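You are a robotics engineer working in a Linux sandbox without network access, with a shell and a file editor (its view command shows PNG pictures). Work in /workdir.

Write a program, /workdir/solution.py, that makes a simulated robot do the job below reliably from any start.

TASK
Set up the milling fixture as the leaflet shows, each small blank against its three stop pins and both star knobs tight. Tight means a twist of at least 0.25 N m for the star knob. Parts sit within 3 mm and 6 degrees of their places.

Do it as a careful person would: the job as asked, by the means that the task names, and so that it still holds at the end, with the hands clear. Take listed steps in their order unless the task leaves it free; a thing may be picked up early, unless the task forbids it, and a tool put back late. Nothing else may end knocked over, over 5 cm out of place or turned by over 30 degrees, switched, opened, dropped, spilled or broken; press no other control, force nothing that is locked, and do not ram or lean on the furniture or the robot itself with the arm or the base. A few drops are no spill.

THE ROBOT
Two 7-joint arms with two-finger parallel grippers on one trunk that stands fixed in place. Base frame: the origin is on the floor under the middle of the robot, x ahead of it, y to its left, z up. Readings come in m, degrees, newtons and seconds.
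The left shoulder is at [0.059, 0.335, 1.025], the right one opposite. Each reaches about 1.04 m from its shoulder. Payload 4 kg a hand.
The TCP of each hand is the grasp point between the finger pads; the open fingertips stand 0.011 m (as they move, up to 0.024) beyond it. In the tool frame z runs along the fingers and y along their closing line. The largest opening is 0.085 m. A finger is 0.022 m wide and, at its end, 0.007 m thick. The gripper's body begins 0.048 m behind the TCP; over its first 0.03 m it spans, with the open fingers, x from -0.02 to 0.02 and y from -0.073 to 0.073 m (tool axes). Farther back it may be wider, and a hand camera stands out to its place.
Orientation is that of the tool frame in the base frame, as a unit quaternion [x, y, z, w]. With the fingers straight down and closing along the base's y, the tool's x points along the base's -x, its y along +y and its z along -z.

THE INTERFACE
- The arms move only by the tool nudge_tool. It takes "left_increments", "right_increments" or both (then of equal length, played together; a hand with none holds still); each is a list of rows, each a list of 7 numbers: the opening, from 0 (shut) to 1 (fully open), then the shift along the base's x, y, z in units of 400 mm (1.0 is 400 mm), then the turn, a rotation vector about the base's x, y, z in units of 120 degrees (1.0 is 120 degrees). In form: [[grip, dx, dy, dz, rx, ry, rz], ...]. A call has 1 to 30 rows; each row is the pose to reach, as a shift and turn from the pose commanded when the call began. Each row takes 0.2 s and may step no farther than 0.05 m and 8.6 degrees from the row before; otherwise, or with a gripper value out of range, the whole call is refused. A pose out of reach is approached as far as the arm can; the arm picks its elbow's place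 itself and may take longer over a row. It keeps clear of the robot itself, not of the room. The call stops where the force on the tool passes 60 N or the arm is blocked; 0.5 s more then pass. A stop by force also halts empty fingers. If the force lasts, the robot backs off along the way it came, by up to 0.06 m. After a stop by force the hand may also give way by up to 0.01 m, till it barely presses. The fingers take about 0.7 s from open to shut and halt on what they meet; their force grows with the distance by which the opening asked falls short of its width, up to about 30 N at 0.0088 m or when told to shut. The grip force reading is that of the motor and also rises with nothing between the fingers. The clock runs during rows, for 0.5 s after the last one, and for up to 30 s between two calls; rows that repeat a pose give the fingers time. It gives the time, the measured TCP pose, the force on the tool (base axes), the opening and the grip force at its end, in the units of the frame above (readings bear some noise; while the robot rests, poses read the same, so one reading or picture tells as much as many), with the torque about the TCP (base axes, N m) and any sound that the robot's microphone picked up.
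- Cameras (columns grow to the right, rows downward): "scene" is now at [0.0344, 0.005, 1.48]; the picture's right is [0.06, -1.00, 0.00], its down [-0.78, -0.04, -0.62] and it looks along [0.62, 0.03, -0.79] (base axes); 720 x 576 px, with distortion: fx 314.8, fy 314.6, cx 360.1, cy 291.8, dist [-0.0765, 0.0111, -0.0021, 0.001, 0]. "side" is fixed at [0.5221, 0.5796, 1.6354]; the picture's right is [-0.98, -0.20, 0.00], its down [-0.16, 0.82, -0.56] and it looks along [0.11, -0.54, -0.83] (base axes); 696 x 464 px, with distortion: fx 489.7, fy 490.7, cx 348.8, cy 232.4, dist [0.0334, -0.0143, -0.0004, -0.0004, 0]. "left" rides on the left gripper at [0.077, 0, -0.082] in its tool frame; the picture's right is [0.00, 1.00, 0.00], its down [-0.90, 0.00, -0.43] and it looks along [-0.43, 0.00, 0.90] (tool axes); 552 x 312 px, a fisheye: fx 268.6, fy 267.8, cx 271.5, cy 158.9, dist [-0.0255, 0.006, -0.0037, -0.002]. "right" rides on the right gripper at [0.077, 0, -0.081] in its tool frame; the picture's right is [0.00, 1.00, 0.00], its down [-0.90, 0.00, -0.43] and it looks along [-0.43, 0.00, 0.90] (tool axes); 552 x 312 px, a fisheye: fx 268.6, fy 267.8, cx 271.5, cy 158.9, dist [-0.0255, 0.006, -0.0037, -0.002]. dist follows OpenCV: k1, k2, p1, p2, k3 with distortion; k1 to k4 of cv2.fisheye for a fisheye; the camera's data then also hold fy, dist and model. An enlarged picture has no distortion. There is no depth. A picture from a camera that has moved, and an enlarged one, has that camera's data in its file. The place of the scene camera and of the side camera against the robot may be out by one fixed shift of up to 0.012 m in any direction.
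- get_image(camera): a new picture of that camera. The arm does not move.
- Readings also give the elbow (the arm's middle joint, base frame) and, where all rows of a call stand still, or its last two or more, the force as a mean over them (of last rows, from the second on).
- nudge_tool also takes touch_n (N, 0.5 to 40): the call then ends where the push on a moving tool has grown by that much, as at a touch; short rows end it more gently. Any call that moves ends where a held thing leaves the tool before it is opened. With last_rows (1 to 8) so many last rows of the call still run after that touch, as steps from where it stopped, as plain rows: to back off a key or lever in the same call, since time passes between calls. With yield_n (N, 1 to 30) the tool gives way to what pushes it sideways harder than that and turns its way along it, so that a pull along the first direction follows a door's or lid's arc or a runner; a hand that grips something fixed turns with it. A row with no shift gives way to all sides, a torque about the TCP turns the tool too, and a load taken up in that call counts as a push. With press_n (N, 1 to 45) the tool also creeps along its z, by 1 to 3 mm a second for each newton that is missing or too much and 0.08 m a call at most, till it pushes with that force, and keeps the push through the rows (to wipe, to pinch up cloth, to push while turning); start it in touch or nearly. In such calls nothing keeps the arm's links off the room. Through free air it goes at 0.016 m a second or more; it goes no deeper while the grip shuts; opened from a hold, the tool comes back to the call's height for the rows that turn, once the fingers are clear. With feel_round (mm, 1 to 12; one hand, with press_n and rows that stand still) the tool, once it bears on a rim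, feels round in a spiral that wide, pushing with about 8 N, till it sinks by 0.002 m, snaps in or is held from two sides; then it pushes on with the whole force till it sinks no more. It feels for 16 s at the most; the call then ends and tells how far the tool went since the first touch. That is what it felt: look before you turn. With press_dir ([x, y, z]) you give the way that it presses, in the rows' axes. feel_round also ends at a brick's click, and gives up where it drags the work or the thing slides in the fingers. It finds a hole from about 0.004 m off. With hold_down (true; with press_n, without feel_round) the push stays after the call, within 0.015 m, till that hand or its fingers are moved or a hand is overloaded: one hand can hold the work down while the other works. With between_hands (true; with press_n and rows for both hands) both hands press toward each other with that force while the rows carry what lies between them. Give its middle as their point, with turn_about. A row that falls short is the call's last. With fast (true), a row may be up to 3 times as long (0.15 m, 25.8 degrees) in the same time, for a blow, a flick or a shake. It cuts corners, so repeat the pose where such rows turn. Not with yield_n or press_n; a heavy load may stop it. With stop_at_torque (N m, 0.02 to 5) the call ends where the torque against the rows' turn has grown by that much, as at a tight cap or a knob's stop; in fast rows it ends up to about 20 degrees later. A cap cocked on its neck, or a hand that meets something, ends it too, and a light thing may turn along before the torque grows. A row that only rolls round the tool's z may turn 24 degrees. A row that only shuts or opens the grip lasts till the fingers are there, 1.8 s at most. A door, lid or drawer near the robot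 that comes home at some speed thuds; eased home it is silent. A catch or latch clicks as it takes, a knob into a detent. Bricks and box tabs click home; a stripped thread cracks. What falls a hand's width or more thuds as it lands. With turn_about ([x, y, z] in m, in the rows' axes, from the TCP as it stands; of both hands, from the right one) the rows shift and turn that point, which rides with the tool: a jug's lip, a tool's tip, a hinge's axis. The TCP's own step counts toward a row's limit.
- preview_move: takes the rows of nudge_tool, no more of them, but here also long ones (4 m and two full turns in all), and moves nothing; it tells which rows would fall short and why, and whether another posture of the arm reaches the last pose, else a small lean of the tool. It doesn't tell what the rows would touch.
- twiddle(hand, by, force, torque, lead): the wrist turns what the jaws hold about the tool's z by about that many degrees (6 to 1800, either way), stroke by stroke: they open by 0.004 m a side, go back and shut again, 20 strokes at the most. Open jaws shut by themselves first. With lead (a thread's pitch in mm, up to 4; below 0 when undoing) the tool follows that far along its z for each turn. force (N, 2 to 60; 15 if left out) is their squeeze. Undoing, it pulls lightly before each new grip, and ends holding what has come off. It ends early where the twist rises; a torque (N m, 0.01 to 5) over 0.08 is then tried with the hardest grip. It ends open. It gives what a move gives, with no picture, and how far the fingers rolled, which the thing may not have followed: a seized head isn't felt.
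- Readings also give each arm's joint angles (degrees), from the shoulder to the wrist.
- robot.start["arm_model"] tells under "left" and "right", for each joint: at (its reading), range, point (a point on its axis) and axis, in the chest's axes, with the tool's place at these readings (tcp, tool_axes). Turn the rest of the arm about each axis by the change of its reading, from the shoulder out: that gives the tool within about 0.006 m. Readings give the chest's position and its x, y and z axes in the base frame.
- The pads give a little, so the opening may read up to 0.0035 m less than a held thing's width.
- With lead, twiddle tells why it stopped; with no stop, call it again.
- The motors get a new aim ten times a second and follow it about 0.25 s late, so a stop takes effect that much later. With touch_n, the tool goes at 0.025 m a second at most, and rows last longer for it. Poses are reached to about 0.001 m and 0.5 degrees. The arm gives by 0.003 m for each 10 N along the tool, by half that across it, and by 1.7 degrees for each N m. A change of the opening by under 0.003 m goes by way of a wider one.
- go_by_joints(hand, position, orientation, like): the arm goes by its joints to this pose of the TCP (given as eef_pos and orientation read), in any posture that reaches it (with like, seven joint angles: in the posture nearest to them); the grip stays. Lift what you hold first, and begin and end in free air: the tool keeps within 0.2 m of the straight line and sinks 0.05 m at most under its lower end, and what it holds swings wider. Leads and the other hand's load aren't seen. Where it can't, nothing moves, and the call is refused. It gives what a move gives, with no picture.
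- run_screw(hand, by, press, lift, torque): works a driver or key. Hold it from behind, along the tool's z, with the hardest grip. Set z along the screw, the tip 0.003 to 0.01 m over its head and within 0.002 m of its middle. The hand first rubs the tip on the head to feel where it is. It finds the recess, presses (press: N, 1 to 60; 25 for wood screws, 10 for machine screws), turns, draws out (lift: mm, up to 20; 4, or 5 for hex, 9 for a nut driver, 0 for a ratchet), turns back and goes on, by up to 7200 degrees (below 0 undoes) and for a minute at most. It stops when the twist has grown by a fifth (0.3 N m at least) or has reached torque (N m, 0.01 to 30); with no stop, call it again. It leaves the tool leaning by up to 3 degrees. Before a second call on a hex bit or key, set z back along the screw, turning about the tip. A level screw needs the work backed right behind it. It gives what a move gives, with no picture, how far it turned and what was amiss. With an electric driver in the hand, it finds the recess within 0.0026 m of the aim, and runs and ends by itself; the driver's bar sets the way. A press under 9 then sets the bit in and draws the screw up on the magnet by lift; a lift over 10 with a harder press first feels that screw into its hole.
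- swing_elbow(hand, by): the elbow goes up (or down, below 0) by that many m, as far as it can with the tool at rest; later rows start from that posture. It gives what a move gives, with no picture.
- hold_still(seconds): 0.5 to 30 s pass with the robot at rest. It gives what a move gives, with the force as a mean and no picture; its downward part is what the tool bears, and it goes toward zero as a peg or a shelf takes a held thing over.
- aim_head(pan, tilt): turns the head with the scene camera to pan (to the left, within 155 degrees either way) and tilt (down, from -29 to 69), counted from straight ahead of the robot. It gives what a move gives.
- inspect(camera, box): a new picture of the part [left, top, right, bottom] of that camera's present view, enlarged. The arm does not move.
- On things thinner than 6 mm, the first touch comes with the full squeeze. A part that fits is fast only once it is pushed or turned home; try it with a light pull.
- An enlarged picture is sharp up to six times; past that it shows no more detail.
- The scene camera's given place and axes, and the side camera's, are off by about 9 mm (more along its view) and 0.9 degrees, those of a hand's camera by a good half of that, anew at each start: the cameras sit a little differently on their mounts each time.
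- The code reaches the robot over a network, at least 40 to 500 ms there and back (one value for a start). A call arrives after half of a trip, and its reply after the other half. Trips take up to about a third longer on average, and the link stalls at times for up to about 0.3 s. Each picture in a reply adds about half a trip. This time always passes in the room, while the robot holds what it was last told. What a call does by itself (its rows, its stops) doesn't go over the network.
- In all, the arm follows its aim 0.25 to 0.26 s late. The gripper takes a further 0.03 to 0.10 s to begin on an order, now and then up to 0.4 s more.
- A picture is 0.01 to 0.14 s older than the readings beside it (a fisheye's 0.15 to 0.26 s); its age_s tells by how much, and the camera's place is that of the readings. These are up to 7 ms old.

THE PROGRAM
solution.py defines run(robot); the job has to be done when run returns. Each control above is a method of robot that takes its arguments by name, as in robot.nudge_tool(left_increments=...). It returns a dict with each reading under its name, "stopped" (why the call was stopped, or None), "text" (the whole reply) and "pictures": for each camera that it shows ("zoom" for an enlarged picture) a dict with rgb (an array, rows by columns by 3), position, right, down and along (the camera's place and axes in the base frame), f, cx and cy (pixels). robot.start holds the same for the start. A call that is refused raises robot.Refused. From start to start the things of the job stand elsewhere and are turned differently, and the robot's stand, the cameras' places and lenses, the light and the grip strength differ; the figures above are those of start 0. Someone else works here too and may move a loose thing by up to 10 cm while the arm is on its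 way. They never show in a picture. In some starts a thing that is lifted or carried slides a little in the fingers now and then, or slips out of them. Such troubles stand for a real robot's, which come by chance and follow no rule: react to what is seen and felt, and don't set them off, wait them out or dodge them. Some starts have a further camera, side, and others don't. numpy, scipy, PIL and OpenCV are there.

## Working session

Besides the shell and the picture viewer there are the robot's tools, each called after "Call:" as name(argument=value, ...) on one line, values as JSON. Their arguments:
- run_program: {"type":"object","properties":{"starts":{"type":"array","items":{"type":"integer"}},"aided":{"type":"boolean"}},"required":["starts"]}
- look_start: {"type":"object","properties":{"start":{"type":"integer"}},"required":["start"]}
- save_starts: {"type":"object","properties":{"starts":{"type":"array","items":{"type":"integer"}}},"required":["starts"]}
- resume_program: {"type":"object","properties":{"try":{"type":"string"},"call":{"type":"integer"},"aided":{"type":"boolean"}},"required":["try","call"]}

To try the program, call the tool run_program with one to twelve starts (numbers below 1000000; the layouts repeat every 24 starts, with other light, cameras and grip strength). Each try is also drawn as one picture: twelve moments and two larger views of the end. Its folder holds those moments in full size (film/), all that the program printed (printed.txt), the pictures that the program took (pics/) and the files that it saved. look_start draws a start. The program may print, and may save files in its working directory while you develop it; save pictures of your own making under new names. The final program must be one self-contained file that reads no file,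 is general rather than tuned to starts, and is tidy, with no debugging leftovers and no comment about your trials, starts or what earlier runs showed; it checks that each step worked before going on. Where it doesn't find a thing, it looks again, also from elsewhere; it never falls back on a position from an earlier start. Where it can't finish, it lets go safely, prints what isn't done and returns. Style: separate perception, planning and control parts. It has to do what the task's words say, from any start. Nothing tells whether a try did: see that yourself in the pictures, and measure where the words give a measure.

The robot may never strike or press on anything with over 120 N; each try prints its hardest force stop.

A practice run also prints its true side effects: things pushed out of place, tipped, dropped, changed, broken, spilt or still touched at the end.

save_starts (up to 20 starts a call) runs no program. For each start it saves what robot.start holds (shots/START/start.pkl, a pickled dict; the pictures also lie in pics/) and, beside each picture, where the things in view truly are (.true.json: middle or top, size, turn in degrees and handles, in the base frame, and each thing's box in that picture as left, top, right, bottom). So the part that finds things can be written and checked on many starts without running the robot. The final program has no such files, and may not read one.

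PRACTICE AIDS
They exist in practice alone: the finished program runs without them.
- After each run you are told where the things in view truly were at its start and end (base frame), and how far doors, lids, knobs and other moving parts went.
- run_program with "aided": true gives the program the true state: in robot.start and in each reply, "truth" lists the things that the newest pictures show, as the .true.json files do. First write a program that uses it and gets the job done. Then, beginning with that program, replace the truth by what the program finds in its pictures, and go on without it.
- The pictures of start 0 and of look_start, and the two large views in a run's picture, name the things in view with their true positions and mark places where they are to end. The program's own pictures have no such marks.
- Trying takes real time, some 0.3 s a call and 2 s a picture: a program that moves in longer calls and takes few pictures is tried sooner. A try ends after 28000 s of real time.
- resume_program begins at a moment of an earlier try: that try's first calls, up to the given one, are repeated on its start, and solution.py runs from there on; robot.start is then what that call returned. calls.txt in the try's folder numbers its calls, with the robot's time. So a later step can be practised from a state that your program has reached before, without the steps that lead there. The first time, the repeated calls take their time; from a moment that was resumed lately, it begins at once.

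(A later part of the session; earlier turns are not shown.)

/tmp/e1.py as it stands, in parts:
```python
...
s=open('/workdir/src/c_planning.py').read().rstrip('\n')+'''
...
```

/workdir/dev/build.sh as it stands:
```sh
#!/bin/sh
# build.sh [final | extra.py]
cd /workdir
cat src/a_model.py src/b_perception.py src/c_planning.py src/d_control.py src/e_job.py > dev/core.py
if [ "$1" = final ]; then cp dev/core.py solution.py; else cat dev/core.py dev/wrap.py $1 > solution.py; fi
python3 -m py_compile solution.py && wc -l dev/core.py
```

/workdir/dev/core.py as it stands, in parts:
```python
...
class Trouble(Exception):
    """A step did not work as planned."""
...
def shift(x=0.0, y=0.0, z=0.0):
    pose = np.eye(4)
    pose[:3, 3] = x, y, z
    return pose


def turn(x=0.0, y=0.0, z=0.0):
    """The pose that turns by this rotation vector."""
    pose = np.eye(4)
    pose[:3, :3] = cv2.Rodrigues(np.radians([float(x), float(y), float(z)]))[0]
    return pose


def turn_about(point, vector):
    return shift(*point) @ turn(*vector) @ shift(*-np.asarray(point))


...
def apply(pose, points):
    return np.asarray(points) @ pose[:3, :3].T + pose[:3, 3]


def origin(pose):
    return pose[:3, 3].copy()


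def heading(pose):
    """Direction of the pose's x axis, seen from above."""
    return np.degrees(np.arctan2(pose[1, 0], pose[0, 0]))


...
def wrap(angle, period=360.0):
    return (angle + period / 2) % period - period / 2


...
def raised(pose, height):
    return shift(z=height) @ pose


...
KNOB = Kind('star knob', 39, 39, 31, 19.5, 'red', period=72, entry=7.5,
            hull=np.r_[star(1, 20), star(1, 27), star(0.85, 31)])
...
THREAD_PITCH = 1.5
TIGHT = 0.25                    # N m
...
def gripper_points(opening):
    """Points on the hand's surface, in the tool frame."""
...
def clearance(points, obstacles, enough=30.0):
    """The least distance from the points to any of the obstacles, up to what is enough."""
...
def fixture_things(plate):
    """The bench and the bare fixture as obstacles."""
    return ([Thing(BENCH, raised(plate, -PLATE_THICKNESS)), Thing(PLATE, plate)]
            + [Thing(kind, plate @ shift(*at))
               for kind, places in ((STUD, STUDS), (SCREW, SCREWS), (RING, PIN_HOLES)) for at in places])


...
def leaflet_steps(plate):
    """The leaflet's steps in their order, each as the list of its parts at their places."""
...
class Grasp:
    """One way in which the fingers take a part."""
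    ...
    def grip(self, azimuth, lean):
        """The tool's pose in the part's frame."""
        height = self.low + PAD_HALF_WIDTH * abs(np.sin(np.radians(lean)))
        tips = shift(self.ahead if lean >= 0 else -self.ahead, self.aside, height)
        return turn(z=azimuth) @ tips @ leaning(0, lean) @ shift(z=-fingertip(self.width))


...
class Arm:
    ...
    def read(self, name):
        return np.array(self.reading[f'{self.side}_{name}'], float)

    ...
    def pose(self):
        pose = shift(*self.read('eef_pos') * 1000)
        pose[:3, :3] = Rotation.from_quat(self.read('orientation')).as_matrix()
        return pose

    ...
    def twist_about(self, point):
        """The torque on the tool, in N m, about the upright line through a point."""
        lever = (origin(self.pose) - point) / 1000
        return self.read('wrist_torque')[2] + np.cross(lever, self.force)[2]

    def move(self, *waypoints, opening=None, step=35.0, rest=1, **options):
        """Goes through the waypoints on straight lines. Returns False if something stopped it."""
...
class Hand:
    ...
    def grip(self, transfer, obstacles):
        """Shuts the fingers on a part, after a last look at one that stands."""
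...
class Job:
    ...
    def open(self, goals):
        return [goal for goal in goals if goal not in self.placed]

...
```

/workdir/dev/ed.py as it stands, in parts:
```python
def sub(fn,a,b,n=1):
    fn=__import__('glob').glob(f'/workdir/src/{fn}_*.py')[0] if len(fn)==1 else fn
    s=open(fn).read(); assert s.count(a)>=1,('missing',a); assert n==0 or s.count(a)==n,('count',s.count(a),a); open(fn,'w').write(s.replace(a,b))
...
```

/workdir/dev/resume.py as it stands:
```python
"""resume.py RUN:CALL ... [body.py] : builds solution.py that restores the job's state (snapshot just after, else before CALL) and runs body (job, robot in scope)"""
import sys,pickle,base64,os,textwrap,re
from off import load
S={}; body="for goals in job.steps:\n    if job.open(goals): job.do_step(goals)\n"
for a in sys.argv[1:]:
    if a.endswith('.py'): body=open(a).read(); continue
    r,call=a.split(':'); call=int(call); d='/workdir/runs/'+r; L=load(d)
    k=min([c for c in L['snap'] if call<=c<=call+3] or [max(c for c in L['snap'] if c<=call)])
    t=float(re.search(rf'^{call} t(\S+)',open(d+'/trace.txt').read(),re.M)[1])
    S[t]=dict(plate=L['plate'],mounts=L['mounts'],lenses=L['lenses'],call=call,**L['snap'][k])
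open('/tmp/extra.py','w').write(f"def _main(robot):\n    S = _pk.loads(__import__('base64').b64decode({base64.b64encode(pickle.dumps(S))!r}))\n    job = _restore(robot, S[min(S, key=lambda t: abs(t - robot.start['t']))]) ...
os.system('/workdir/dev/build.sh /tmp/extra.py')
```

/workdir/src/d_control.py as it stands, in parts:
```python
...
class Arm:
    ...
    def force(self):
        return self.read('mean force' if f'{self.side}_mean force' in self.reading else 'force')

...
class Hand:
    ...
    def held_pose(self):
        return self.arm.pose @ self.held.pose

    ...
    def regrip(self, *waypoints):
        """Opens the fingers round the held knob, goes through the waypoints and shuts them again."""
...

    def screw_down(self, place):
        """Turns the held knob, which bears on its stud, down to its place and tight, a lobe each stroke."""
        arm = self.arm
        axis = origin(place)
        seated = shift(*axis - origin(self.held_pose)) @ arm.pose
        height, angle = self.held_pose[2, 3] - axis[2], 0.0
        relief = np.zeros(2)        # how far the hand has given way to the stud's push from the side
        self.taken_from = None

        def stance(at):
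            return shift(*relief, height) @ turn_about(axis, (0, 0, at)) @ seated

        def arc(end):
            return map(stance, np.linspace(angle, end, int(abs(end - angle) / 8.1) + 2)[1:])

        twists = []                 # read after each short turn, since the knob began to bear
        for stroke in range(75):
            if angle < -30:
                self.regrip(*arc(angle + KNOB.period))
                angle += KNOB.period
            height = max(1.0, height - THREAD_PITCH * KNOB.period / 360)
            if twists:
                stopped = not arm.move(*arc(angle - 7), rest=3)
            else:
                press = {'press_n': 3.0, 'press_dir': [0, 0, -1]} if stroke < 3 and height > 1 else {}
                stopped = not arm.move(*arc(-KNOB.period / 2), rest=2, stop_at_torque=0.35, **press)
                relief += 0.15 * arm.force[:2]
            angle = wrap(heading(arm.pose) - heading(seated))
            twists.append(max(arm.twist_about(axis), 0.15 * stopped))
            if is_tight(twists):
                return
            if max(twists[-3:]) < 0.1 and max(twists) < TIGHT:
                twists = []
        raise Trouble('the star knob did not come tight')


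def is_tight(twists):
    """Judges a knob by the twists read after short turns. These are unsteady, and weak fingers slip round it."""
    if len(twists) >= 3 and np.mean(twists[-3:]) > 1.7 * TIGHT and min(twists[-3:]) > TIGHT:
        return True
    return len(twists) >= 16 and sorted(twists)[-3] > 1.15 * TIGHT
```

Call:
resume_program(try="036_start150", call=585, aided=true)

```text
start 150: the program ran to its end; ended at 1479 s after 194 calls; force stops 0; side effects: none; picture: runs/037_start150/film.png
truly, at the start (base frame, m): rest button middle [0.611, 0.323, 0.759], turned -101.0 degrees; rest button middle [0.602, 0.278, 0.759], turned -101.0 degrees; rest button middle [0.593, 0.233, 0.759], turned -101.0 degrees; rest button middle [0.656, 0.314, 0.759], turned -101.0 degrees; rest button middle [0.647, 0.269, 0.759], turned -101.0 degrees; rest button middle [0.639, 0.224, 0.759], turned -101.0 degrees; stop pin middle [0.54, -0.139, 0.767], turned -88.0 degrees; stop pin middle [0.542, -0.185, 0.767], turned -88.0 degrees; stop pin middle [0.543, -0.231, 0.767], turned -88.0 degrees; stop pin middle [0.586, -0.138, 0.767], turned -88.0 degrees; stop pin middle [0.587, -0.184, 0.767], turned -88.0 degrees; stop pin middle [0.589, -0.23, 0.767], turned -88.0 degrees; small blank middle [0.794, 0.184, 0.75], turned -98.0 degrees; bridge clamp middle [0.853, 0.286, 0.747], turned 32.0 degrees; thick washer middle [0.585, 0.047, 0.754], turned -104.0 degrees; small blank middle [0.702, -0.149, 0.75], turned -110.0 degrees
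truly, at the end (base frame, m): rest button middle [0.723, 0.094, 0.764], turned -134.0 degrees; rest button middle [0.755, 0.08, 0.764], turned -120.0 degrees; rest button middle [0.723, -0.014, 0.764], turned -136.0 degrees; rest button middle [0.689, 0.08, 0.765], turned -118.0 degrees; rest button middle [0.689, 0.0, 0.765], turned -75.0 degrees; rest button middle [0.755, 0.0, 0.764], turned -135.0 degrees; stop pin middle [0.759, 0.113, 0.773], turned -49.0 degrees; stop pin middle [0.781, 0.084, 0.773], turned -59.0 degrees; stop pin middle [0.759, -0.032, 0.773], turned -79.0 degrees; stop pin middle [0.781, -0.004, 0.773], turned -61.0 degrees; stop pin middle [0.689, 0.113, 0.773], turned -57.0 degrees; stop pin middle [0.689, -0.032, 0.773], turned -44.0 degrees; small blank middle [0.725, -0.004, 0.786], turned -90.0 degrees; bridge clamp middle [0.757, 0.041, 0.803], turned -90.0 degrees; thick washer middle [0.757, 0.04, 0.812], turned -120.0 degrees; small blank middle [0.725, 0.085, 0.786], turned -90.0 degrees
13 4 [18, 20, 4, 3, 25, 47, 34, 31, 25, 15, 3, 18, 20, 20, 26, 21] [31, 34, 47]
13 -4 [21, 8, 11, 4, 4, 33, 41, -4, 5, 38, 46, 50, 48, 54, 35, 38] [48, 50, 54]
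13 -1 [40, 20, 12, 7, 2, 0, 12, 25, 41, 39, 23, 12, 2, -2, 31, 26] [39, 40, 41]
13 1.5 [43, 34, 20, 19, 15, 8, -2, 27, 39, 33, 25, 19, 8, 7, 22, 24] [34, 39, 43]
13 6.5 [29, 28, 29, 15, 17, -10, 8, 36, 42, 24, 27, 22, 11, -5, 7, 31] [31, 36, 42]
13 9 [26, 26, 31, 35, 14, 28, 54, 57, 62, 53, 66, -3, 6, 23, 24, 26] [57, 62, 66]
13 12 [29, 21, 37, -8, -3, 35, 42, 41, 45, 46, 0, 4, 9, 16, 16, 16] [42, 45, 46]
19 2 [16, 32, 32, 25, 28, 5, -2, 3, 11, 36, 35, 25, 8, 15, 7, 3] [32, 35, 36]
8 6 [-2, 28, 27, 31, 10, -1, 19, -2, 18, 40, 38, 32, 26, 11, 1, 12] [32, 38, 40]
13 4 [-3, 24, 34, 43, 32, 20, 17, -4, 6, 25, 48, 30, 24, 21, 16, -5] [34, 43, 48]
real 497s cpu 2s
```

```bash
cd /workdir/dev; python3 - <<'E'
from off import *
plate=shift(725,40,765); steps=leaflet_steps(plate)
for k in (0,1):
    goal=steps[-1][k]; others=fixture_things(plate)[:2]+[t for s in steps[:4] for t in s]+[steps[-1][1-k]]
    for ahead in (-4,4,9):
        print(k,ahead,[ (h,round(clearance(apply(goal.pose@Grasp(36,14,ahead,()).grip(h,22),gripper_points(48)),others),1)) for h in (15,0,-15,-30,-45,-55,-66,-75)])
E
cat > /tmp/body.py <<'E'
arm = job.arms['left']; axis = np.array([693.4, 40.0, 815.2])
for low, ahead in [(13, 8), (13, 10), (13, -3), (13, -5), (13, 9), (13, -4), (13, 11), (13, -6), (13, 7), (13, -2)]:
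    g = Grasp(36, low, ahead, ())
    st = lambda h: shift(*axis) @ g.grip(h, 22)
    arm.move(opening=48, rest=3)
    arm.move(*[st(h) for h in np.linspace(heading(arm.pose), 30, 11)], rest=2)
    arm.move(opening=0.0, rest=3)
    out = []; F = []
    for h in range(23, -55, -7):
        arm.move(st(h), rest=3); out.append(int(round(100 * arm.twist_about(axis)))); F.append(int(np.linalg.norm(arm.force)))
    print(low, ahead, out, sorted(out)[-3:], 'F', max(F))
arm.move(opening=48, rest=3); arm.move(raised(arm.aim, 60))
E
python3 resume.py 036_start150:585 /tmp/body.py
```

```text
0 -4 [(15, np.float64(20.4)), (0, np.float64(20.7)), (-15, np.float64(20.4)), (-30, np.float64(13.9)), (-45, np.float64(5.3)), (-55, np.float64(1.6)), (-66, np.float64(1.6)), (-75, np.float64(3.8))]
0 4 [(15, np.float64(20.5)), (0, np.float64(20.5)), (-15, np.float64(20.5)), (-30, np.float64(20.5)), (-45, np.float64(12.2)), (-55, np.float64(7.0)), (-66, np.float64(4.2)), (-75, np.float64(4.2))]
0 9 [(15, np.float64(20.5)), (0, np.float64(20.5)), (-15, np.float64(20.5)), (-30, np.float64(20.5)), (-45, np.float64(16.6)), (-55, np.float64(10.8)), (-66, np.float64(6.4)), (-75, np.float64(5.1))]
1 -4 [(15, np.float64(20.5)), (0, np.float64(20.7)), (-15, np.float64(20.5)), (-30, np.float64(20.5)), (-45, np.float64(20.5)), (-55, np.float64(18.0)), (-66, np.float64(14.3)), (-75, np.float64(10.6))]
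1 4 [(15, np.float64(20.5)), (0, np.float64(20.5)), (-15, np.float64(20.5)), (-30, np.float64(20.5)), (-45, np.float64(15.0)), (-55, np.float64(11.7)), (-66, np.float64(8.9)), (-75, np.float64(6.7))]
1 9 [(15, np.float64(20.5)), (0, np.float64(20.5)), (-15, np.float64(20.5)), (-30, np.float64(17.4)), (-45, np.float64(10.5)), (-55, np.float64(8.2)), (-66, np.float64(5.8)), (-75, np.float64(5.2))]
1923 dev/core.py
```

Call:
resume_program(try="036_start150", call=585)

```text
start 150: the program ran to its end; ended at 1439 s after 152 calls; force stops 0; side effects: none; picture: runs/038_start150/film.png
truly, at the start (base frame, m): rest button middle [0.611, 0.323, 0.759], turned -101.0 degrees; rest button middle [0.602, 0.278, 0.759], turned -101.0 degrees; rest button middle [0.593, 0.233, 0.759], turned -101.0 degrees; rest button middle [0.656, 0.314, 0.759], turned -101.0 degrees; rest button middle [0.647, 0.269, 0.759], turned -101.0 degrees; rest button middle [0.639, 0.224, 0.759], turned -101.0 degrees; stop pin middle [0.54, -0.139, 0.767], turned -88.0 degrees; stop pin middle [0.542, -0.185, 0.767], turned -88.0 degrees; stop pin middle [0.543, -0.231, 0.767], turned -88.0 degrees; stop pin middle [0.586, -0.138, 0.767], turned -88.0 degrees; stop pin middle [0.587, -0.184, 0.767], turned -88.0 degrees; stop pin middle [0.589, -0.23, 0.767], turned -88.0 degrees; small blank middle [0.794, 0.184, 0.75], turned -98.0 degrees; bridge clamp middle [0.853, 0.286, 0.747], turned 32.0 degrees; thick washer middle [0.585, 0.047, 0.754], turned -104.0 degrees; small blank middle [0.702, -0.149, 0.75], turned -110.0 degrees
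truly, at the end (base frame, m): rest button middle [0.755, 0.08, 0.764], turned -120.0 degrees; rest button middle [0.723, -0.014, 0.764], turned -136.0 degrees; rest button middle [0.689, 0.08, 0.765], turned -118.0 degrees; stop pin middle [0.759, 0.113, 0.773], turned -49.0 degrees; stop pin middle [0.781, 0.084, 0.773], turned -59.0 degrees; stop pin middle [0.759, -0.032, 0.773], turned -79.0 degrees; stop pin middle [0.781, -0.004, 0.773], turned -61.0 degrees; stop pin middle [0.689, 0.113, 0.773], turned -58.0 degrees; stop pin middle [0.689, -0.032, 0.773], turned -44.0 degrees; small blank middle [0.725, -0.004, 0.786], turned -90.0 degrees; bridge clamp middle [0.757, 0.041, 0.803], turned -90.0 degrees; thick washer middle [0.757, 0.04, 0.812], turned -120.0 degrees; small blank middle [0.725, 0.085, 0.786], turned -90.0 degrees; bridge clamp middle [0.693, 0.04, 0.803], turned 90.0 degrees; thick washer middle [0.693, 0.04, 0.812], turned -120.0 degrees; star knob middle [0.692, 0.04, 0.83], turned -105.0 degrees
13 8 [34, 36, 14, 30, 55, 58, 49, 58, 64, -1, 12, 15] [58, 58, 64] F 26
13 10 [7, 2, 18, 24, 23, 1, 54, 46, 53, 60, 5, 13] [53, 54, 60] F 23
13 -3 [0, 0, -1, 6, 0, 4, 2, 6, 3, 5, 7, 4] [6, 6, 7] F 27
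13 -5 [6, -6, 46, 36, 9, 19, 2, -7, 31, 35, 2, 53] [36, 46, 53] F 14
13 9 [13, 13, 18, 33, 31, 11, 39, 63, 60, 57, 9, 16] [57, 60, 63] F 23
13 -4 [15, -10, 1, 28, 30, 18, 9, -3, 28, 27, 26, 2] [28, 28, 30] F 5
13 11 [5, 15, 20, 18, 26, 2, 49, 45, 43, 51, 6, 14] [45, 49, 51] F 21
13 -6 [18, 19, 27, -3, -1, -5, -4, -3, -3, 5, 7, 3] [18, 19, 27] F 23
13 7 [13, 5, 21, 13, 34, 26, 5, 4, 28, 38, 21, 25] [28, 34, 38] F 6
13 -2 [7, 13, 16, 40, 18, 30, 12, 7, 15, 36, 29, 19] [30, 36, 40] F 4
real 397s cpu 1s
```

```bash
cd /workdir/dev; grep -l -i "crack" ../runs/0[23]*/trace.txt | head; python3 - <<'E'
import re,glob
import numpy as np
free=[];rows=[]
for p in sorted(glob.glob('/workdir/runs/0[23]*/trace.txt')):
    if int(p.split('/')[-2][:3])<28: continue
    for t in open(p).read().split('>> screw_down')[1:]:
        t=t.split('>> ')[0]
        seq=[(('STOP' in l),' n4 g0' in l,float(re.search(r'T \[\S+ \S+ (\S+)\]',l)[1]),int(re.search(r'w\S+/(\d+)',l)[1])) for l in t.split('\n') if ' g0 ' in l and ('stop_at' in l or ' n4 g0' in l)]
        sh=[s[2] for s in seq if s[1]]
        free+= [s[2] for s in seq[:15] if not s[1]]
        k=next((i for i in range(2,len(sh)+1) if sorted(sh[:i])[-2]>0.425),None)
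        # is there a full stroke after a reading > .3 ?
        hi=[i for i,s in enumerate(seq) if s[2]>0.3]
        rows.append((seq[-1][3],k,len(sh),max(sh or [0]),sum(not s[1] for s in seq),hi[0] if hi else None,p.split('/')[-2]))
print(np.percentile(np.abs(free),[50,90,99,100]))
rows.sort(key=lambda r:r[0])
for g in sorted({r[0]//4 for r in rows}):
    print(g*4,[(r[1],r[3]) for r in rows if r[0]//4==g])
print(sorted(r[4] for r in rows))
E
```

```text
[0.02 0.05 0.08 0.15]
16 [(None, 0.37), (None, 0.35), (4, 0.46)]
20 [(None, 0.33), (None, 0.42), (None, 0.34), (None, 0.37), (None, 0.37), (None, 0.41), (None, 0.39), (None, 0.4), (None, 0.29), (None, 0.34), (None, 0.39), (None, 0.4), (None, 0.46), (None, 0.37), (None, 0.36)]
24 [(None, 0.44), (12, 0.49), (3, 0.57), (None, 0.42), (7, 0.53), (None, 0.49), (6, 0.45), (None, 0.45), (9, 0.45), (5, 0.5), (None, 0)]
28 [(7, 0.57), (None, 0.44), (6, 0.49), (None, 0.45), (11, 0.46), (None, 0.64), (10, 0.45), (7, 0.51), (None, 0.41), (4, 0.55), (8, 0.51), (8, 0.51), (4, 0.46), (7, 0.56), (None, 0.54), (4, 0.49), (10, 0.5), (None, 0.48), (None, 0.49), (11, 0.58), (5, 0.49), (None, 0.48), (None, 0.43)]
32 [(5, 0.48), (4, 0.56), (3, 0.49), (8, 0.75), (2, 0.55), (None, 0.43), (None, 0.58), (6, 0.52), (None, 0.57), (3, 0.47), (4, 0.48), (2, 0.53), (6, 0.49), (6, 0.6), (11, 0.65), (4, 0.57), (6, 0.51)]
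36 [(3, 0.51), (11, 0.56), (4, 0.51), (4, 0.51), (None, 0.47), (4, 0.54), (3, 0.67), (5, 0.49), (10, 0.51), (2, 0.45), (3, 0.52), (7, 0.54), (None, 0.7), (3, 0.48)]
40 [(None, 0.53), (4, 0.48), (6, 0.65), (4, 0.49), (6, 0.65), (2, 0.58), (None, 0.68), (2, 0.78), (4, 0.52), (3, 0.74), (2, 0.62), (3, 0.55), (5, 0.72), (3, 0.65), (7, 0.58), (6, 0.65), (3, 0.57), (6, 0.64), (None, 0.54), (2, 0.48), (6, 0.55)]
44 [(3, 0.49), (6, 0.71), (6, 0.49), (3, 0.67)]
[6, 25, 25, 25, 25, 25, 26, 26, 26, 26, 26, 26, 26, 26, 26, 26, 26, 26, 26, 26, 26, 26, 26, 26, 26, 26, 26, 26, 26, 26, 26, 26, 26, 26, 26, 26, 26, 26, 26, 26, 26, 26, 27, 27, 27, 27, 27, 27, 27, 27, 27, 27, 27, 27, 27, 27, 27, 27, 27, 27, 27, 27, 27, 27, 27, 27, 27, 27, 27, 27, 27, 27, 27, 27, 27, 27, 27, 27, 27, 27, 27, 27, 27, 27, 27, 27, 27, 27, 27, 27, 27, 27, 27, 27, 27, 27, 27, 27, 27, 27, 27, 27, 27, 27, 27, 27, 27, 94]
```

```bash
cd /workdir/dev; python3 - <<'E'
from ed import *
s=open('../src/d_control.py').read()
i=s.index('    def screw_down(self, place):')
s=s[:i]+'''    def screw_down(self, place):
        """Turns the held knob, which bears on its stud, down to its place and tight, a lobe each stroke."""
        arm = self.arm
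        axis = origin(place)
        seated = centred = shift(*axis - origin(self.held_pose)) @ arm.pose
        hooked = shift(*apply(turn(z=heading(centred)), [5, 0, 0])) @ centred
        height, angle = self.held_pose[2, 3] - axis[2], 0.0
        relief = np.zeros(2)        # how far the hand has given way to the stud's push from the side
        twists = []                 # read after each short turn, since the knob began to bear
        self.taken_from = None

        def arc(end):
            angles = np.linspace(angle, end, int(abs(end - angle) / 8.1) + 2)[1:]
            return [shift(*relief, height) @ turn_about(axis, (0, 0, value)) @ seated for value in angles]

        for stroke in range(90):
            if angle < -30:
                # Weak fingers slip round the knob, unless the edge of a pad is hooked behind a lobe.
                seated = hooked if len(twists) > 7 else centred
                self.regrip(*arc(angle + KNOB.period))
                angle += KNOB.period
            height = max(1.0, height - THREAD_PITCH * KNOB.period / 360)
            if twists:
                stopped = not arm.move(*arc(angle - 7), rest=3)
            else:
                press = {'press_n': 3.0, 'press_dir': [0, 0, -1]} if stroke < 3 and height > 1 else {}
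                stopped = not arm.move(*arc(-KNOB.period / 2), rest=2, stop_at_torque=0.35, **press)
                relief += 0.15 * arm.force[:2]
            angle = wrap(heading(arm.pose) - heading(seated))
            twists.append(max(arm.twist_about(axis), 0.15 * stopped))
            if is_tight(twists):
                return
            if max(twists[-3:]) < 0.1 and max(twists) < TIGHT:
                twists = []
        raise Trouble('the star knob did not come tight')


def is_tight(twists):
    """Whether two of the twists were well over what is asked. After many turns, a smaller margin will do."""
    margin = 1.6 if len(twists) < 45 else 1.15
    return sum(twist > margin * TIGHT for twist in twists) >= 2

'''
open('../src/d_control.py','w').write(s)
E
tail -c 200 /tmp/src_033/d_control.py | cat -A | tail -3; head -3 ../src/e_job.py; for r in 147 150 153; do grep -n -B1 "^>> screw_on" ../runs/036_start$r/trace.txt | cut -c1-60; grep snapshot ../runs/036_start$r/trace.txt | tail -4; done
```

```text
    return len(twists) >= 16 and sorted(twists)[-3] > 1.15 * TIGHT$
$
$
# ======================================================================================================
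# The job
# ======================================================================================================
642->> fit Transfer('right', star knob<578.9 -63.7 739.8 h-2
643:>> screw_on  Transfer('right', star knob<578.9 -63.7 739
--
786-458 t996.5 r  n18 g44 d[-251.7 -490.2   98.4]  <499.4 -4
787:>> screw_on  Transfer('left', star knob<609.7 165.2 739.
## snapshot 301 16 1
## snapshot 323 18 0
## snapshot 323 18 0
## snapshot 457 18 1
612->> fit Transfer('right', star knob<561.5 -73.2 739.7 h-3
613:>> screw_on  Transfer('right', star knob<561.5 -73.2 739
--
777-455 t904.6 r  n18 g44 d[-252.3 -486.7   98.8]  <499.1 -4
778:>> screw_on  Transfer('left', star knob<619.5 171.4 739.
## snapshot 285 16 1
## snapshot 301 18 0
## snapshot 301 18 0
## snapshot 454 18 1
690->> fit Transfer('right', star knob<613.4 -79.0 739.9 h-1
691:>> screw_on  Transfer('right', star knob<613.4 -79.0 739
--
719->> fit Transfer('left', star knob<550.5 -59.3 739.9 h-16
720:>> screw_on  Transfer('left', star knob<550.5 -59.3 739.
--
873->> fit Transfer('left', star knob<547.7 125.1 739.9 h17.
874:>> screw_on  Transfer('left', star knob<547.7 125.1 739.
## snapshot 346 18 0
## snapshot 357 18 0
## snapshot 357 18 0
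## snapshot 500 18 1
```

```bash
cd /workdir/dev; echo >> ../src/d_control.py; python3 resume.py 036_start147:320 036_start150:298 036_start153:354
```

```text
1923 dev/core.py
```

Call:
resume_program(try="036_start150", call=298)

```text
start 150: the program ran to its end; ended at 1256 s after 340 calls; force stops 0; side effects: none; picture: runs/039_start150/film.png
truly, at the start (base frame, m): rest button middle [0.611, 0.323, 0.759], turned -101.0 degrees; rest button middle [0.602, 0.278, 0.759], turned -101.0 degrees; rest button middle [0.593, 0.233, 0.759], turned -101.0 degrees; rest button middle [0.656, 0.314, 0.759], turned -101.0 degrees; rest button middle [0.647, 0.269, 0.759], turned -101.0 degrees; rest button middle [0.639, 0.224, 0.759], turned -101.0 degrees; stop pin middle [0.54, -0.139, 0.767], turned -88.0 degrees; stop pin middle [0.542, -0.185, 0.767], turned -88.0 degrees; stop pin middle [0.543, -0.231, 0.767], turned -88.0 degrees; stop pin middle [0.586, -0.138, 0.767], turned -88.0 degrees; stop pin middle [0.587, -0.184, 0.767], turned -88.0 degrees; stop pin middle [0.589, -0.23, 0.767], turned -88.0 degrees; small blank middle [0.794, 0.184, 0.75], turned -98.0 degrees; bridge clamp middle [0.853, 0.286, 0.747], turned 32.0 degrees; thick washer middle [0.585, 0.047, 0.754], turned -104.0 degrees; small blank middle [0.702, -0.149, 0.75], turned -110.0 degrees
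truly, at the end (base frame, m): rest button middle [0.723, 0.094, 0.764], turned -134.0 degrees; rest button middle [0.755, 0.08, 0.764], turned -120.0 degrees; rest button middle [0.723, -0.014, 0.764], turned -136.0 degrees; rest button middle [0.689, 0.08, 0.765], turned -118.0 degrees; rest button middle [0.689, 0.0, 0.765], turned -75.0 degrees; rest button middle [0.755, 0.0, 0.764], turned -135.0 degrees; stop pin middle [0.759, 0.113, 0.773], turned -48.0 degrees; stop pin middle [0.781, 0.084, 0.773], turned -59.0 degrees; stop pin middle [0.759, -0.032, 0.773], turned -79.0 degrees; stop pin middle [0.781, -0.004, 0.773], turned -61.0 degrees; stop pin middle [0.689, 0.112, 0.773], turned -59.0 degrees; stop pin middle [0.689, -0.032, 0.773], turned -44.0 degrees; small blank middle [0.725, -0.004, 0.786], turned -90.0 degrees; bridge clamp middle [0.758, 0.04, 0.803], turned -90.0 degrees; thick washer middle [0.757, 0.04, 0.812], turned -120.0 degrees; small blank middle [0.725, 0.085, 0.786], turned -90.0 degrees
real 544s cpu 5s
```

Call:
resume_program(try="036_start153", call=354)

```text
start 153: the program ran to its end; ended at 1197 s after 283 calls; force stops 0; side effects: none; picture: runs/040_start153/film.png
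truly, at the start (base frame, m): rest button middle [0.554, 0.316, 0.759], turned -86.0 degrees; rest button middle [0.557, 0.27, 0.759], turned -86.0 degrees; rest button middle [0.56, 0.224, 0.759], turned -86.0 degrees; rest button middle [0.6, 0.319, 0.759], turned -86.0 degrees; rest button middle [0.603, 0.273, 0.759], turned -86.0 degrees; rest button middle [0.606, 0.228, 0.759], turned -86.0 degrees; stop pin middle [0.602, -0.202, 0.767], turned -66.0 degrees; stop pin middle [0.62, -0.244, 0.767], turned -66.0 degrees; stop pin middle [0.639, -0.287, 0.767], turned -66.0 degrees; stop pin middle [0.644, -0.184, 0.767], turned -66.0 degrees; stop pin middle [0.663, -0.226, 0.767], turned -66.0 degrees; stop pin middle [0.681, -0.268, 0.767], turned -66.0 degrees; small blank middle [0.754, 0.222, 0.75], turned -115.0 degrees; bridge clamp middle [0.715, 0.347, 0.747], turned 2.0 degrees; thick washer middle [0.609, 0.057, 0.754], turned -81.0 degrees; small blank middle [0.842, -0.167, 0.75], turned -98.0 degrees
truly, at the end (base frame, m): rest button middle [0.689, 0.08, 0.764], turned -105.0 degrees; rest button middle [0.689, 0.0, 0.764], turned -62.0 degrees; rest button middle [0.755, 0.0, 0.764], turned -116.0 degrees; rest button middle [0.723, 0.094, 0.764], turned -120.0 degrees; rest button middle [0.755, 0.08, 0.764], turned -124.0 degrees; rest button middle [0.723, -0.014, 0.764], turned -120.0 degrees; stop pin middle [0.759, -0.032, 0.773], turned -61.0 degrees; stop pin middle [0.781, 0.084, 0.773], turned -36.0 degrees; stop pin middle [0.781, -0.004, 0.773], turned -46.0 degrees; stop pin middle [0.759, 0.113, 0.773], turned -31.0 degrees; stop pin middle [0.689, -0.032, 0.773], turned -16.0 degrees; stop pin middle [0.689, 0.112,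 0.773], turned -34.0 degrees; small blank middle [0.725, 0.085, 0.786], turned -90.0 degrees; bridge clamp middle [0.757, 0.041, 0.803], turned -90.0 degrees; thick washer middle [0.693, 0.04, 0.812], turned -120.0 degrees; small blank middle [0.726, -0.004, 0.786], turned -90.0 degrees
real 397s cpu 4s
```

```bash
cd /workdir/dev; cat > tw.py <<'E'
import re,sys
import numpy as np
for r in sys.argv[1:]:
    for t in open(f'/workdir/runs/{r}/trace.txt').read().split('>> screw_down')[1:]:
        t=t.split('>> ')[0]; out=[]; n=0
        for l in t.split('\n'):
            if 'stop_at' in l: n+=1
            if ' n4 g0' in l:
                F=np.linalg.norm([float(v) for v in re.search(r'F \[(.*?)\]',l)[1].split()])
                out.append(str(int(100*float(re.search(r'T \[\S+ \S+ (\S+)\]',l)[1])))+(f'({F:.0f}N)' if F>8 else '')); g=re.search(r'w\S+/(\d+)',l)[1]
            elif ' n2 g48' in l and out and out[-1]!='|': out.append('|')
        print(r,'g',g,'n',n,' '.join(out))
E
python3 tw.py 039_start150 040_start153
```

```text
039_start150 g 20 n 27 27 | 43 28 23 16 7 19 19 26 19 13 20 | 31 32 33 16 23 31 18 27 27 10 8 | 8 34 38 13 7 33 21 17 24 14 8 | 32 46
039_start150 g 21 n 26 17 26 9 12 26 | 4 5 41 23 17 12 6 27 20 35 28 | 7 23 34 25 27 13 1 22 17 21 27 | 5 20 31 31 27 9 6 14 22 23 | 3 26(8N) 27 32 26 18 20
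040_start153 g 21 n 27 31 | 26 32 12 27 22 14 27 23 18 7 7 19 | 15 24 27(10N) 25(14N) 45(15N) 51(15N)
040_start153 g 22 n 27 30 28 33 19 4 22 32 36 28 | 12 27 37 43 40
```

```bash
cd /workdir/dev; cat > ah.py <<'E'
import re,sys
import numpy as np
for r in sys.argv[1:]:
    txt=open(f'/workdir/runs/{r}/trace.txt').read()
    for t in txt.split('>> screw_down')[1:] or [' <693.4 40.0 815.2 '+txt]:
        t=t.split('>> ')[0]; out=[]; ax=np.array([float(v) for v in re.search(r'<(\S+) (\S+) (\S+)',t).groups()])
        for l in t.split('\n')[1:]:
            if ' n4 g0' in l:
                x,y,z,h=[float(v) for v in re.search(r'<(\S+) (\S+) (\S+) h(\S+)',l).groups()]; h=np.radians(h)
                a=(x-ax[0])*np.cos(h)+(y-ax[1])*np.sin(h)+8.7+(z-ax[2]-38.6)*0.404
                out.append(f"{a:.0f}:{int(100*float(re.search(r'T .[^ ]+ [^ ]+ ([^ ]+)]',l)[1]))}")
            elif ' g48' in l and out and out[-1]!='\n  ': out.append('\n  ')
        print(r,'\n  ',' '.join(out))
E
python3 ah.py 038_start150 039_start150 040_start153
```

```text
038_start150 
   10:34 11:37 14:15 16:31 16:56 16:57 18:49 20:57 21:63 29:-5 29:7 30:8 
   12:8 10:2 9:18 10:24 12:23 15:0 17:54 19:46 21:51 23:57 27:-1 28:5 
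   -28:-1 -30:5 -30:7 -30:-2 -30:-3 -30:-8 -30:-5 -29:-9 -28:-9 -27:-10 -26:-13 
   -5:6 -4:-5 -5:49 -4:37 -4:10 -4:18 -5:0 -4:-11 -5:25 -7:28 -10:-5 -12:41 
   10:13 8:13 9:18 10:33 11:31 14:10 16:38 18:61 20:57 22:54 29:3 30:9 
   -3:12 -4:-11 -3:4 -5:31 -4:31 -3:19 -4:8 -3:-5 -4:24 -3:24 -4:22 -7:-2 
   12:5 10:15 12:19 11:17 11:25 17:1 18:48 20:44 22:41 23:48 30:-1 31:7 
   -28:-11 -29:-9 -30:-2 -30:6 -30:5 -31:-1 -31:-6 -30:-9 -29:-11 -29:-6 -28:-8 -27:-15 
   9:13 6:5 5:22 5:14 6:34 8:26 8:5 10:4 9:28 7:38 8:21 7:25 
   -1:4 -1:12 -3:19 -3:42 -2:20 -3:32 -2:13 -2:5 -2:12 -0:33 -2:27 -2:16 
  
039_start150 
   4:27 
   4:43 5:28 6:23 4:16 4:7 3:19 4:19 5:26 3:19 3:13 4:20 
   9:31 9:32 10:33 10:16 11:23 10:31 9:18 10:27 9:27 9:10 8:8 
   9:8 8:34 10:38 10:13 11:7 10:33 9:21 10:17 9:24 9:14 9:8 
   9:32 8:46
039_start150 
   4:17 2:26 3:9 3:12 5:26 
   5:4 5:5 6:41 5:23 5:17 5:12 4:6 5:27 4:20 5:35 4:28 
   11:7 11:23 10:34 11:25 10:27 9:13 9:1 9:22 8:17 10:21 11:27 
   10:5 10:20 11:31 9:31 9:27 9:9 8:6 9:14 8:22 10:23 
   10:3 11:26 10:27 11:32 9:26 8:18 8:20
040_start153 
   5:31 
   6:26 7:32 8:12 6:27 5:22 6:14 5:27 6:23 5:18 5:7 4:7 4:19 
   11:15 13:24 14:27 17:25 18:45 18:51
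040_start153 
   5:30 6:28 6:33 6:19 6:4 5:22 5:32 6:36 8:28 
   11:12 12:27 14:37 13:43 13:40
```

```bash
cd /workdir/dev; python3 - <<'E'
from ed import *
sub('d',"""        seated = centred = shift(*axis - origin(self.held_pose)) @ arm.pose
        hooked = shift(*apply(turn(z=heading(centred)), [5, 0, 0])) @ centred
""","""        seated = shift(*axis - origin(self.held_pose)) @ arm.pose
""")
sub('d',"""                # Weak fingers slip round the knob, unless the edge of a pad is hooked behind a lobe.
                seated = hooked if len(twists) > 7 else centred
""","")
sub('d',"""    \"\"\"Whether two of the twists were well over what is asked. After many turns, a smaller margin will do.\"\"\"
    margin = 1.6 if len(twists) < 45 else 1.15
""","""    \"\"\"Whether two of the twists were well over what is asked; less so if weak fingers keep slipping round.\"\"\"
    margin = 1.6 if len(twists) < 28 else 1.15
""")
E
./build.sh; sed -n '/def regrip/,$p' ../src/d_control.py; python3 ev.py 033_start121 033_start131 | cut -c1-200 | tail -70
```

```text
1920 dev/core.py
    def regrip(self, *waypoints):
        """Opens the fingers round the held knob, goes through the waypoints and shuts them again."""
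        arm = self.arm
        arm.move(opening=KNOB.width + 9, rest=2)
        arm.move(*waypoints)
        if arm.pose[2, 3] < waypoints[-1][2, 3] - 2:        # pressing lowers the robot's own aim
            arm.aim = raised(arm.aim, arm.pose[2, 3] - arm.aim[2, 3])
            arm.move(waypoints[-1])
        arm.move(opening=0.0, rest=2)
        self.check_hold()

    def screw_down(self, place):
        """Turns the held knob, which bears on its stud, down to its place and tight, a lobe each stroke."""
        arm = self.arm
        axis = origin(place)
        seated = shift(*axis - origin(self.held_pose)) @ arm.pose
        height, angle = self.held_pose[2, 3] - axis[2], 0.0
        relief = np.zeros(2)        # how far the hand has given way to the stud's push from the side
        twists = []                 # read after each short turn, since the knob began to bear
        self.taken_from = None

        def arc(end):
            angles = np.linspace(angle, end, int(abs(end - angle) / 8.1) + 2)[1:]
            return [shift(*relief, height) @ turn_about(axis, (0, 0, value)) @ seated for value in angles]

        for stroke in range(90):
            if angle < -30:
                self.regrip(*arc(angle + KNOB.period))
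                angle += KNOB.period
            height = max(1.0, height - THREAD_PITCH * KNOB.period / 360)
            if twists:
                stopped = not arm.move(*arc(angle - 7), rest=3)
            else:
                press = {'press_n': 3.0, 'press_dir': [0, 0, -1]} if stroke < 3 and height > 1 else {}
                stopped = not arm.move(*arc(-KNOB.period / 2), rest=2, stop_at_torque=0.35, **press)
                relief += 0.15 * arm.force[:2]
            angle = wrap(heading(arm.pose) - heading(seated))
            twists.append(max(arm.twist_about(axis), 0.15 * stopped))
            if is_tight(twists):
                return
            if max(twists[-3:]) < 0.1 and max(twists) < TIGHT:
                twists = []
        raise Trouble('the star knob did not come tight')


def is_tight(twists):
    """Whether two of the twists were well over what is asked; less so if weak fingers keep slipping round."""
    margin = 1.6 if len(twists) < 28 else 1.15
    return sum(twist > margin * TIGHT for twist in twists) >= 2


536 DROP
537 Trouble a thick washer slipped out of the fingers
538 = find_flat view145  thick washer<674.7 35.3 765.4 h0.0 t0.0> 16.2s
538 Trouble no thick washer lies where it can be taken
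538 = find_flat view149  thick washer<674.7 35.3 765.4 h0.0 t0.0> 16.9s
538 Trouble no thick washer lies where it can be taken
538 = find_flat view153  thick washer<674.7 35.3 765.4 h0.0 t0.0> 15.3s
538 Trouble no thick washer lies where it can be taken
538 = find_flat view157  thick washer<674.7 35.3 765.4 h0.0 t0.0> 15.5s
538 Trouble no thick washer lies where it can be taken
538 = find_flat view161  thick washer<674.7 35.3 765.4 h0.0 t0.0> 15.2s
538 Trouble no thick washer lies where it can be taken
538 = find_flat view165  thick washer<674.7 35.3 765.4 h0.0 t0.0> 16.5s
538 Trouble no thick washer lies where it can be taken
538 = find_flat view169  thick washer<674.7 35.3 765.4 h0.0 t0.0> 15.3s
538 Trouble no thick washer lies where it can be taken
538 = find_flat view173  thick washer<674.7 35.3 765.4 h0.0 t0.0> 15.7s
538 Trouble no thick washer lies where it can be taken
538 = find_flat view177  thick washer<674.7 35.2 765.4 h0.0 t0.0> 15.1s
538 Trouble no thick washer lies where it can be taken
538 = find_flat view181  thick washer<674.7 35.3 765.4 h0.0 t0.0> 14.1s
538 Trouble no thick washer lies where it can be taken
538 = find_flat view185  thick washer<674.7 35.2 765.4 h0.0 t0.0> 14.0s
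538 Trouble no thick washer lies where it can be taken
538 = find_flat view189  thick washer<674.7 35.3 765.4 h0.0 t0.0> 14.3s
538 Trouble no thick washer lies where it can be taken
538 = find_flat view193  thick washer<674.7 35.3 765.4 h0.0 t0.0> 14.5s
538 Trouble no thick washer lies where it can be taken
===== 033_start131
38 DROP
39 Trouble a rest button slipped out of the fingers
54 v21 (B<557 127 747 h155 t90> m30)
54    sweep l gh-155.8 gt51.7 w0 <515 151 747 h155 t90> c8.18
75 v29 (B<551 134 747 h141 t90> m27)
75    sweep l gh-156.6 gt49.9 w0 <500 163 747 h141 t90> c12.52
94 v36 (B<548 140 747 h-15 t90> m31)
94    sweep r gh145.9 gt78.0 w0 <521 172 747 h-15 t90> c5.89
111 v43 (B<550 139 747 h128 t90> m28)
111    sweep r gh-147.0 gt72.3 w0 <523 171 747 h128 t90> c6.48
128 v50 (B<550 142 747 h120 t90> m30)
128    sweep r gh-160.3 gt45.2 w0 <518 180 747 h120 t90> c10.12
145 v57 (B<550 143 747 h118 t90> m32)
145    sweep r gh-149.2 gt64.6 w0 <535 183 747 h118 t90> c5.18
162 v64 (B<550 146 747 h-69 t90> m32)
162    sweep r gh-151.6 gt58.6 w0 <536 186 747 h-69 t90> c6.52
182 v72 (B<551 149 747 h105 t70> m33)
182    sweep r gh-156.3 gt41.8 w0 <534 195 747 h105 t70> c20.10
215 v86 (B<692 111 776 h64 t0>, 2)
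233 v94 (B<689 0 760 h3 t0> m81)
241 v98 (B<692 -30 776 h-86 t0>, 2)
243    sweep l gh-171.6 gt19.8 w0 <535 103 747 h105 t70> c7.59
263 v107 (B<553 132 747 h131 t75> m36)
277 v113 (B<690 110 776 h79 t0>, 2)
289 v118 (B<553 132 747 h130 t75> m35)
303 v125 (B<690 -0 760 h-15 t0> m92)
311 v129 (B<692 -30 776 h10 t0>, 2)
313    sweep r gh-168.3 gt26.8 w0 <568 92 747 h130 t75> c16.25
336 v140 (B<692 109 776 h79 t0>, 2)
354 v148 (B<689 0 762 h0 t0> m95)
362 v152 (B<691 -31 776 h-135 t0>, 2)
403 feel <685.7 -1.0 791.9 h15.1 t22.4> F [-2.   1.6  4.9] T [0.03, -0.01, -0.01] w16.1/25  STOP it sank and bears again, or is held from two sides ['the left tool went since the first touch: [-0.0012
443 v167 (B<628 343 751 h-133 t23>, 1)
453 v172 (B<690 110 776 h145 t0>, 2)
471 v180 (B<692 -32 759 h4 t0>, 2)
473 Trouble no rest button lies where it can be taken
489 v190 (B<628 344 751 h159 t19>, 1)
497 v194 (B<762 112 758 h12 t0>, 2)
507 v199 (B<691 109 776 h25 t0>, 2)
525 v207 (B<691 -30 752 h18 t0>, 3)
527 Trouble no rest button lies where it can be taken
```

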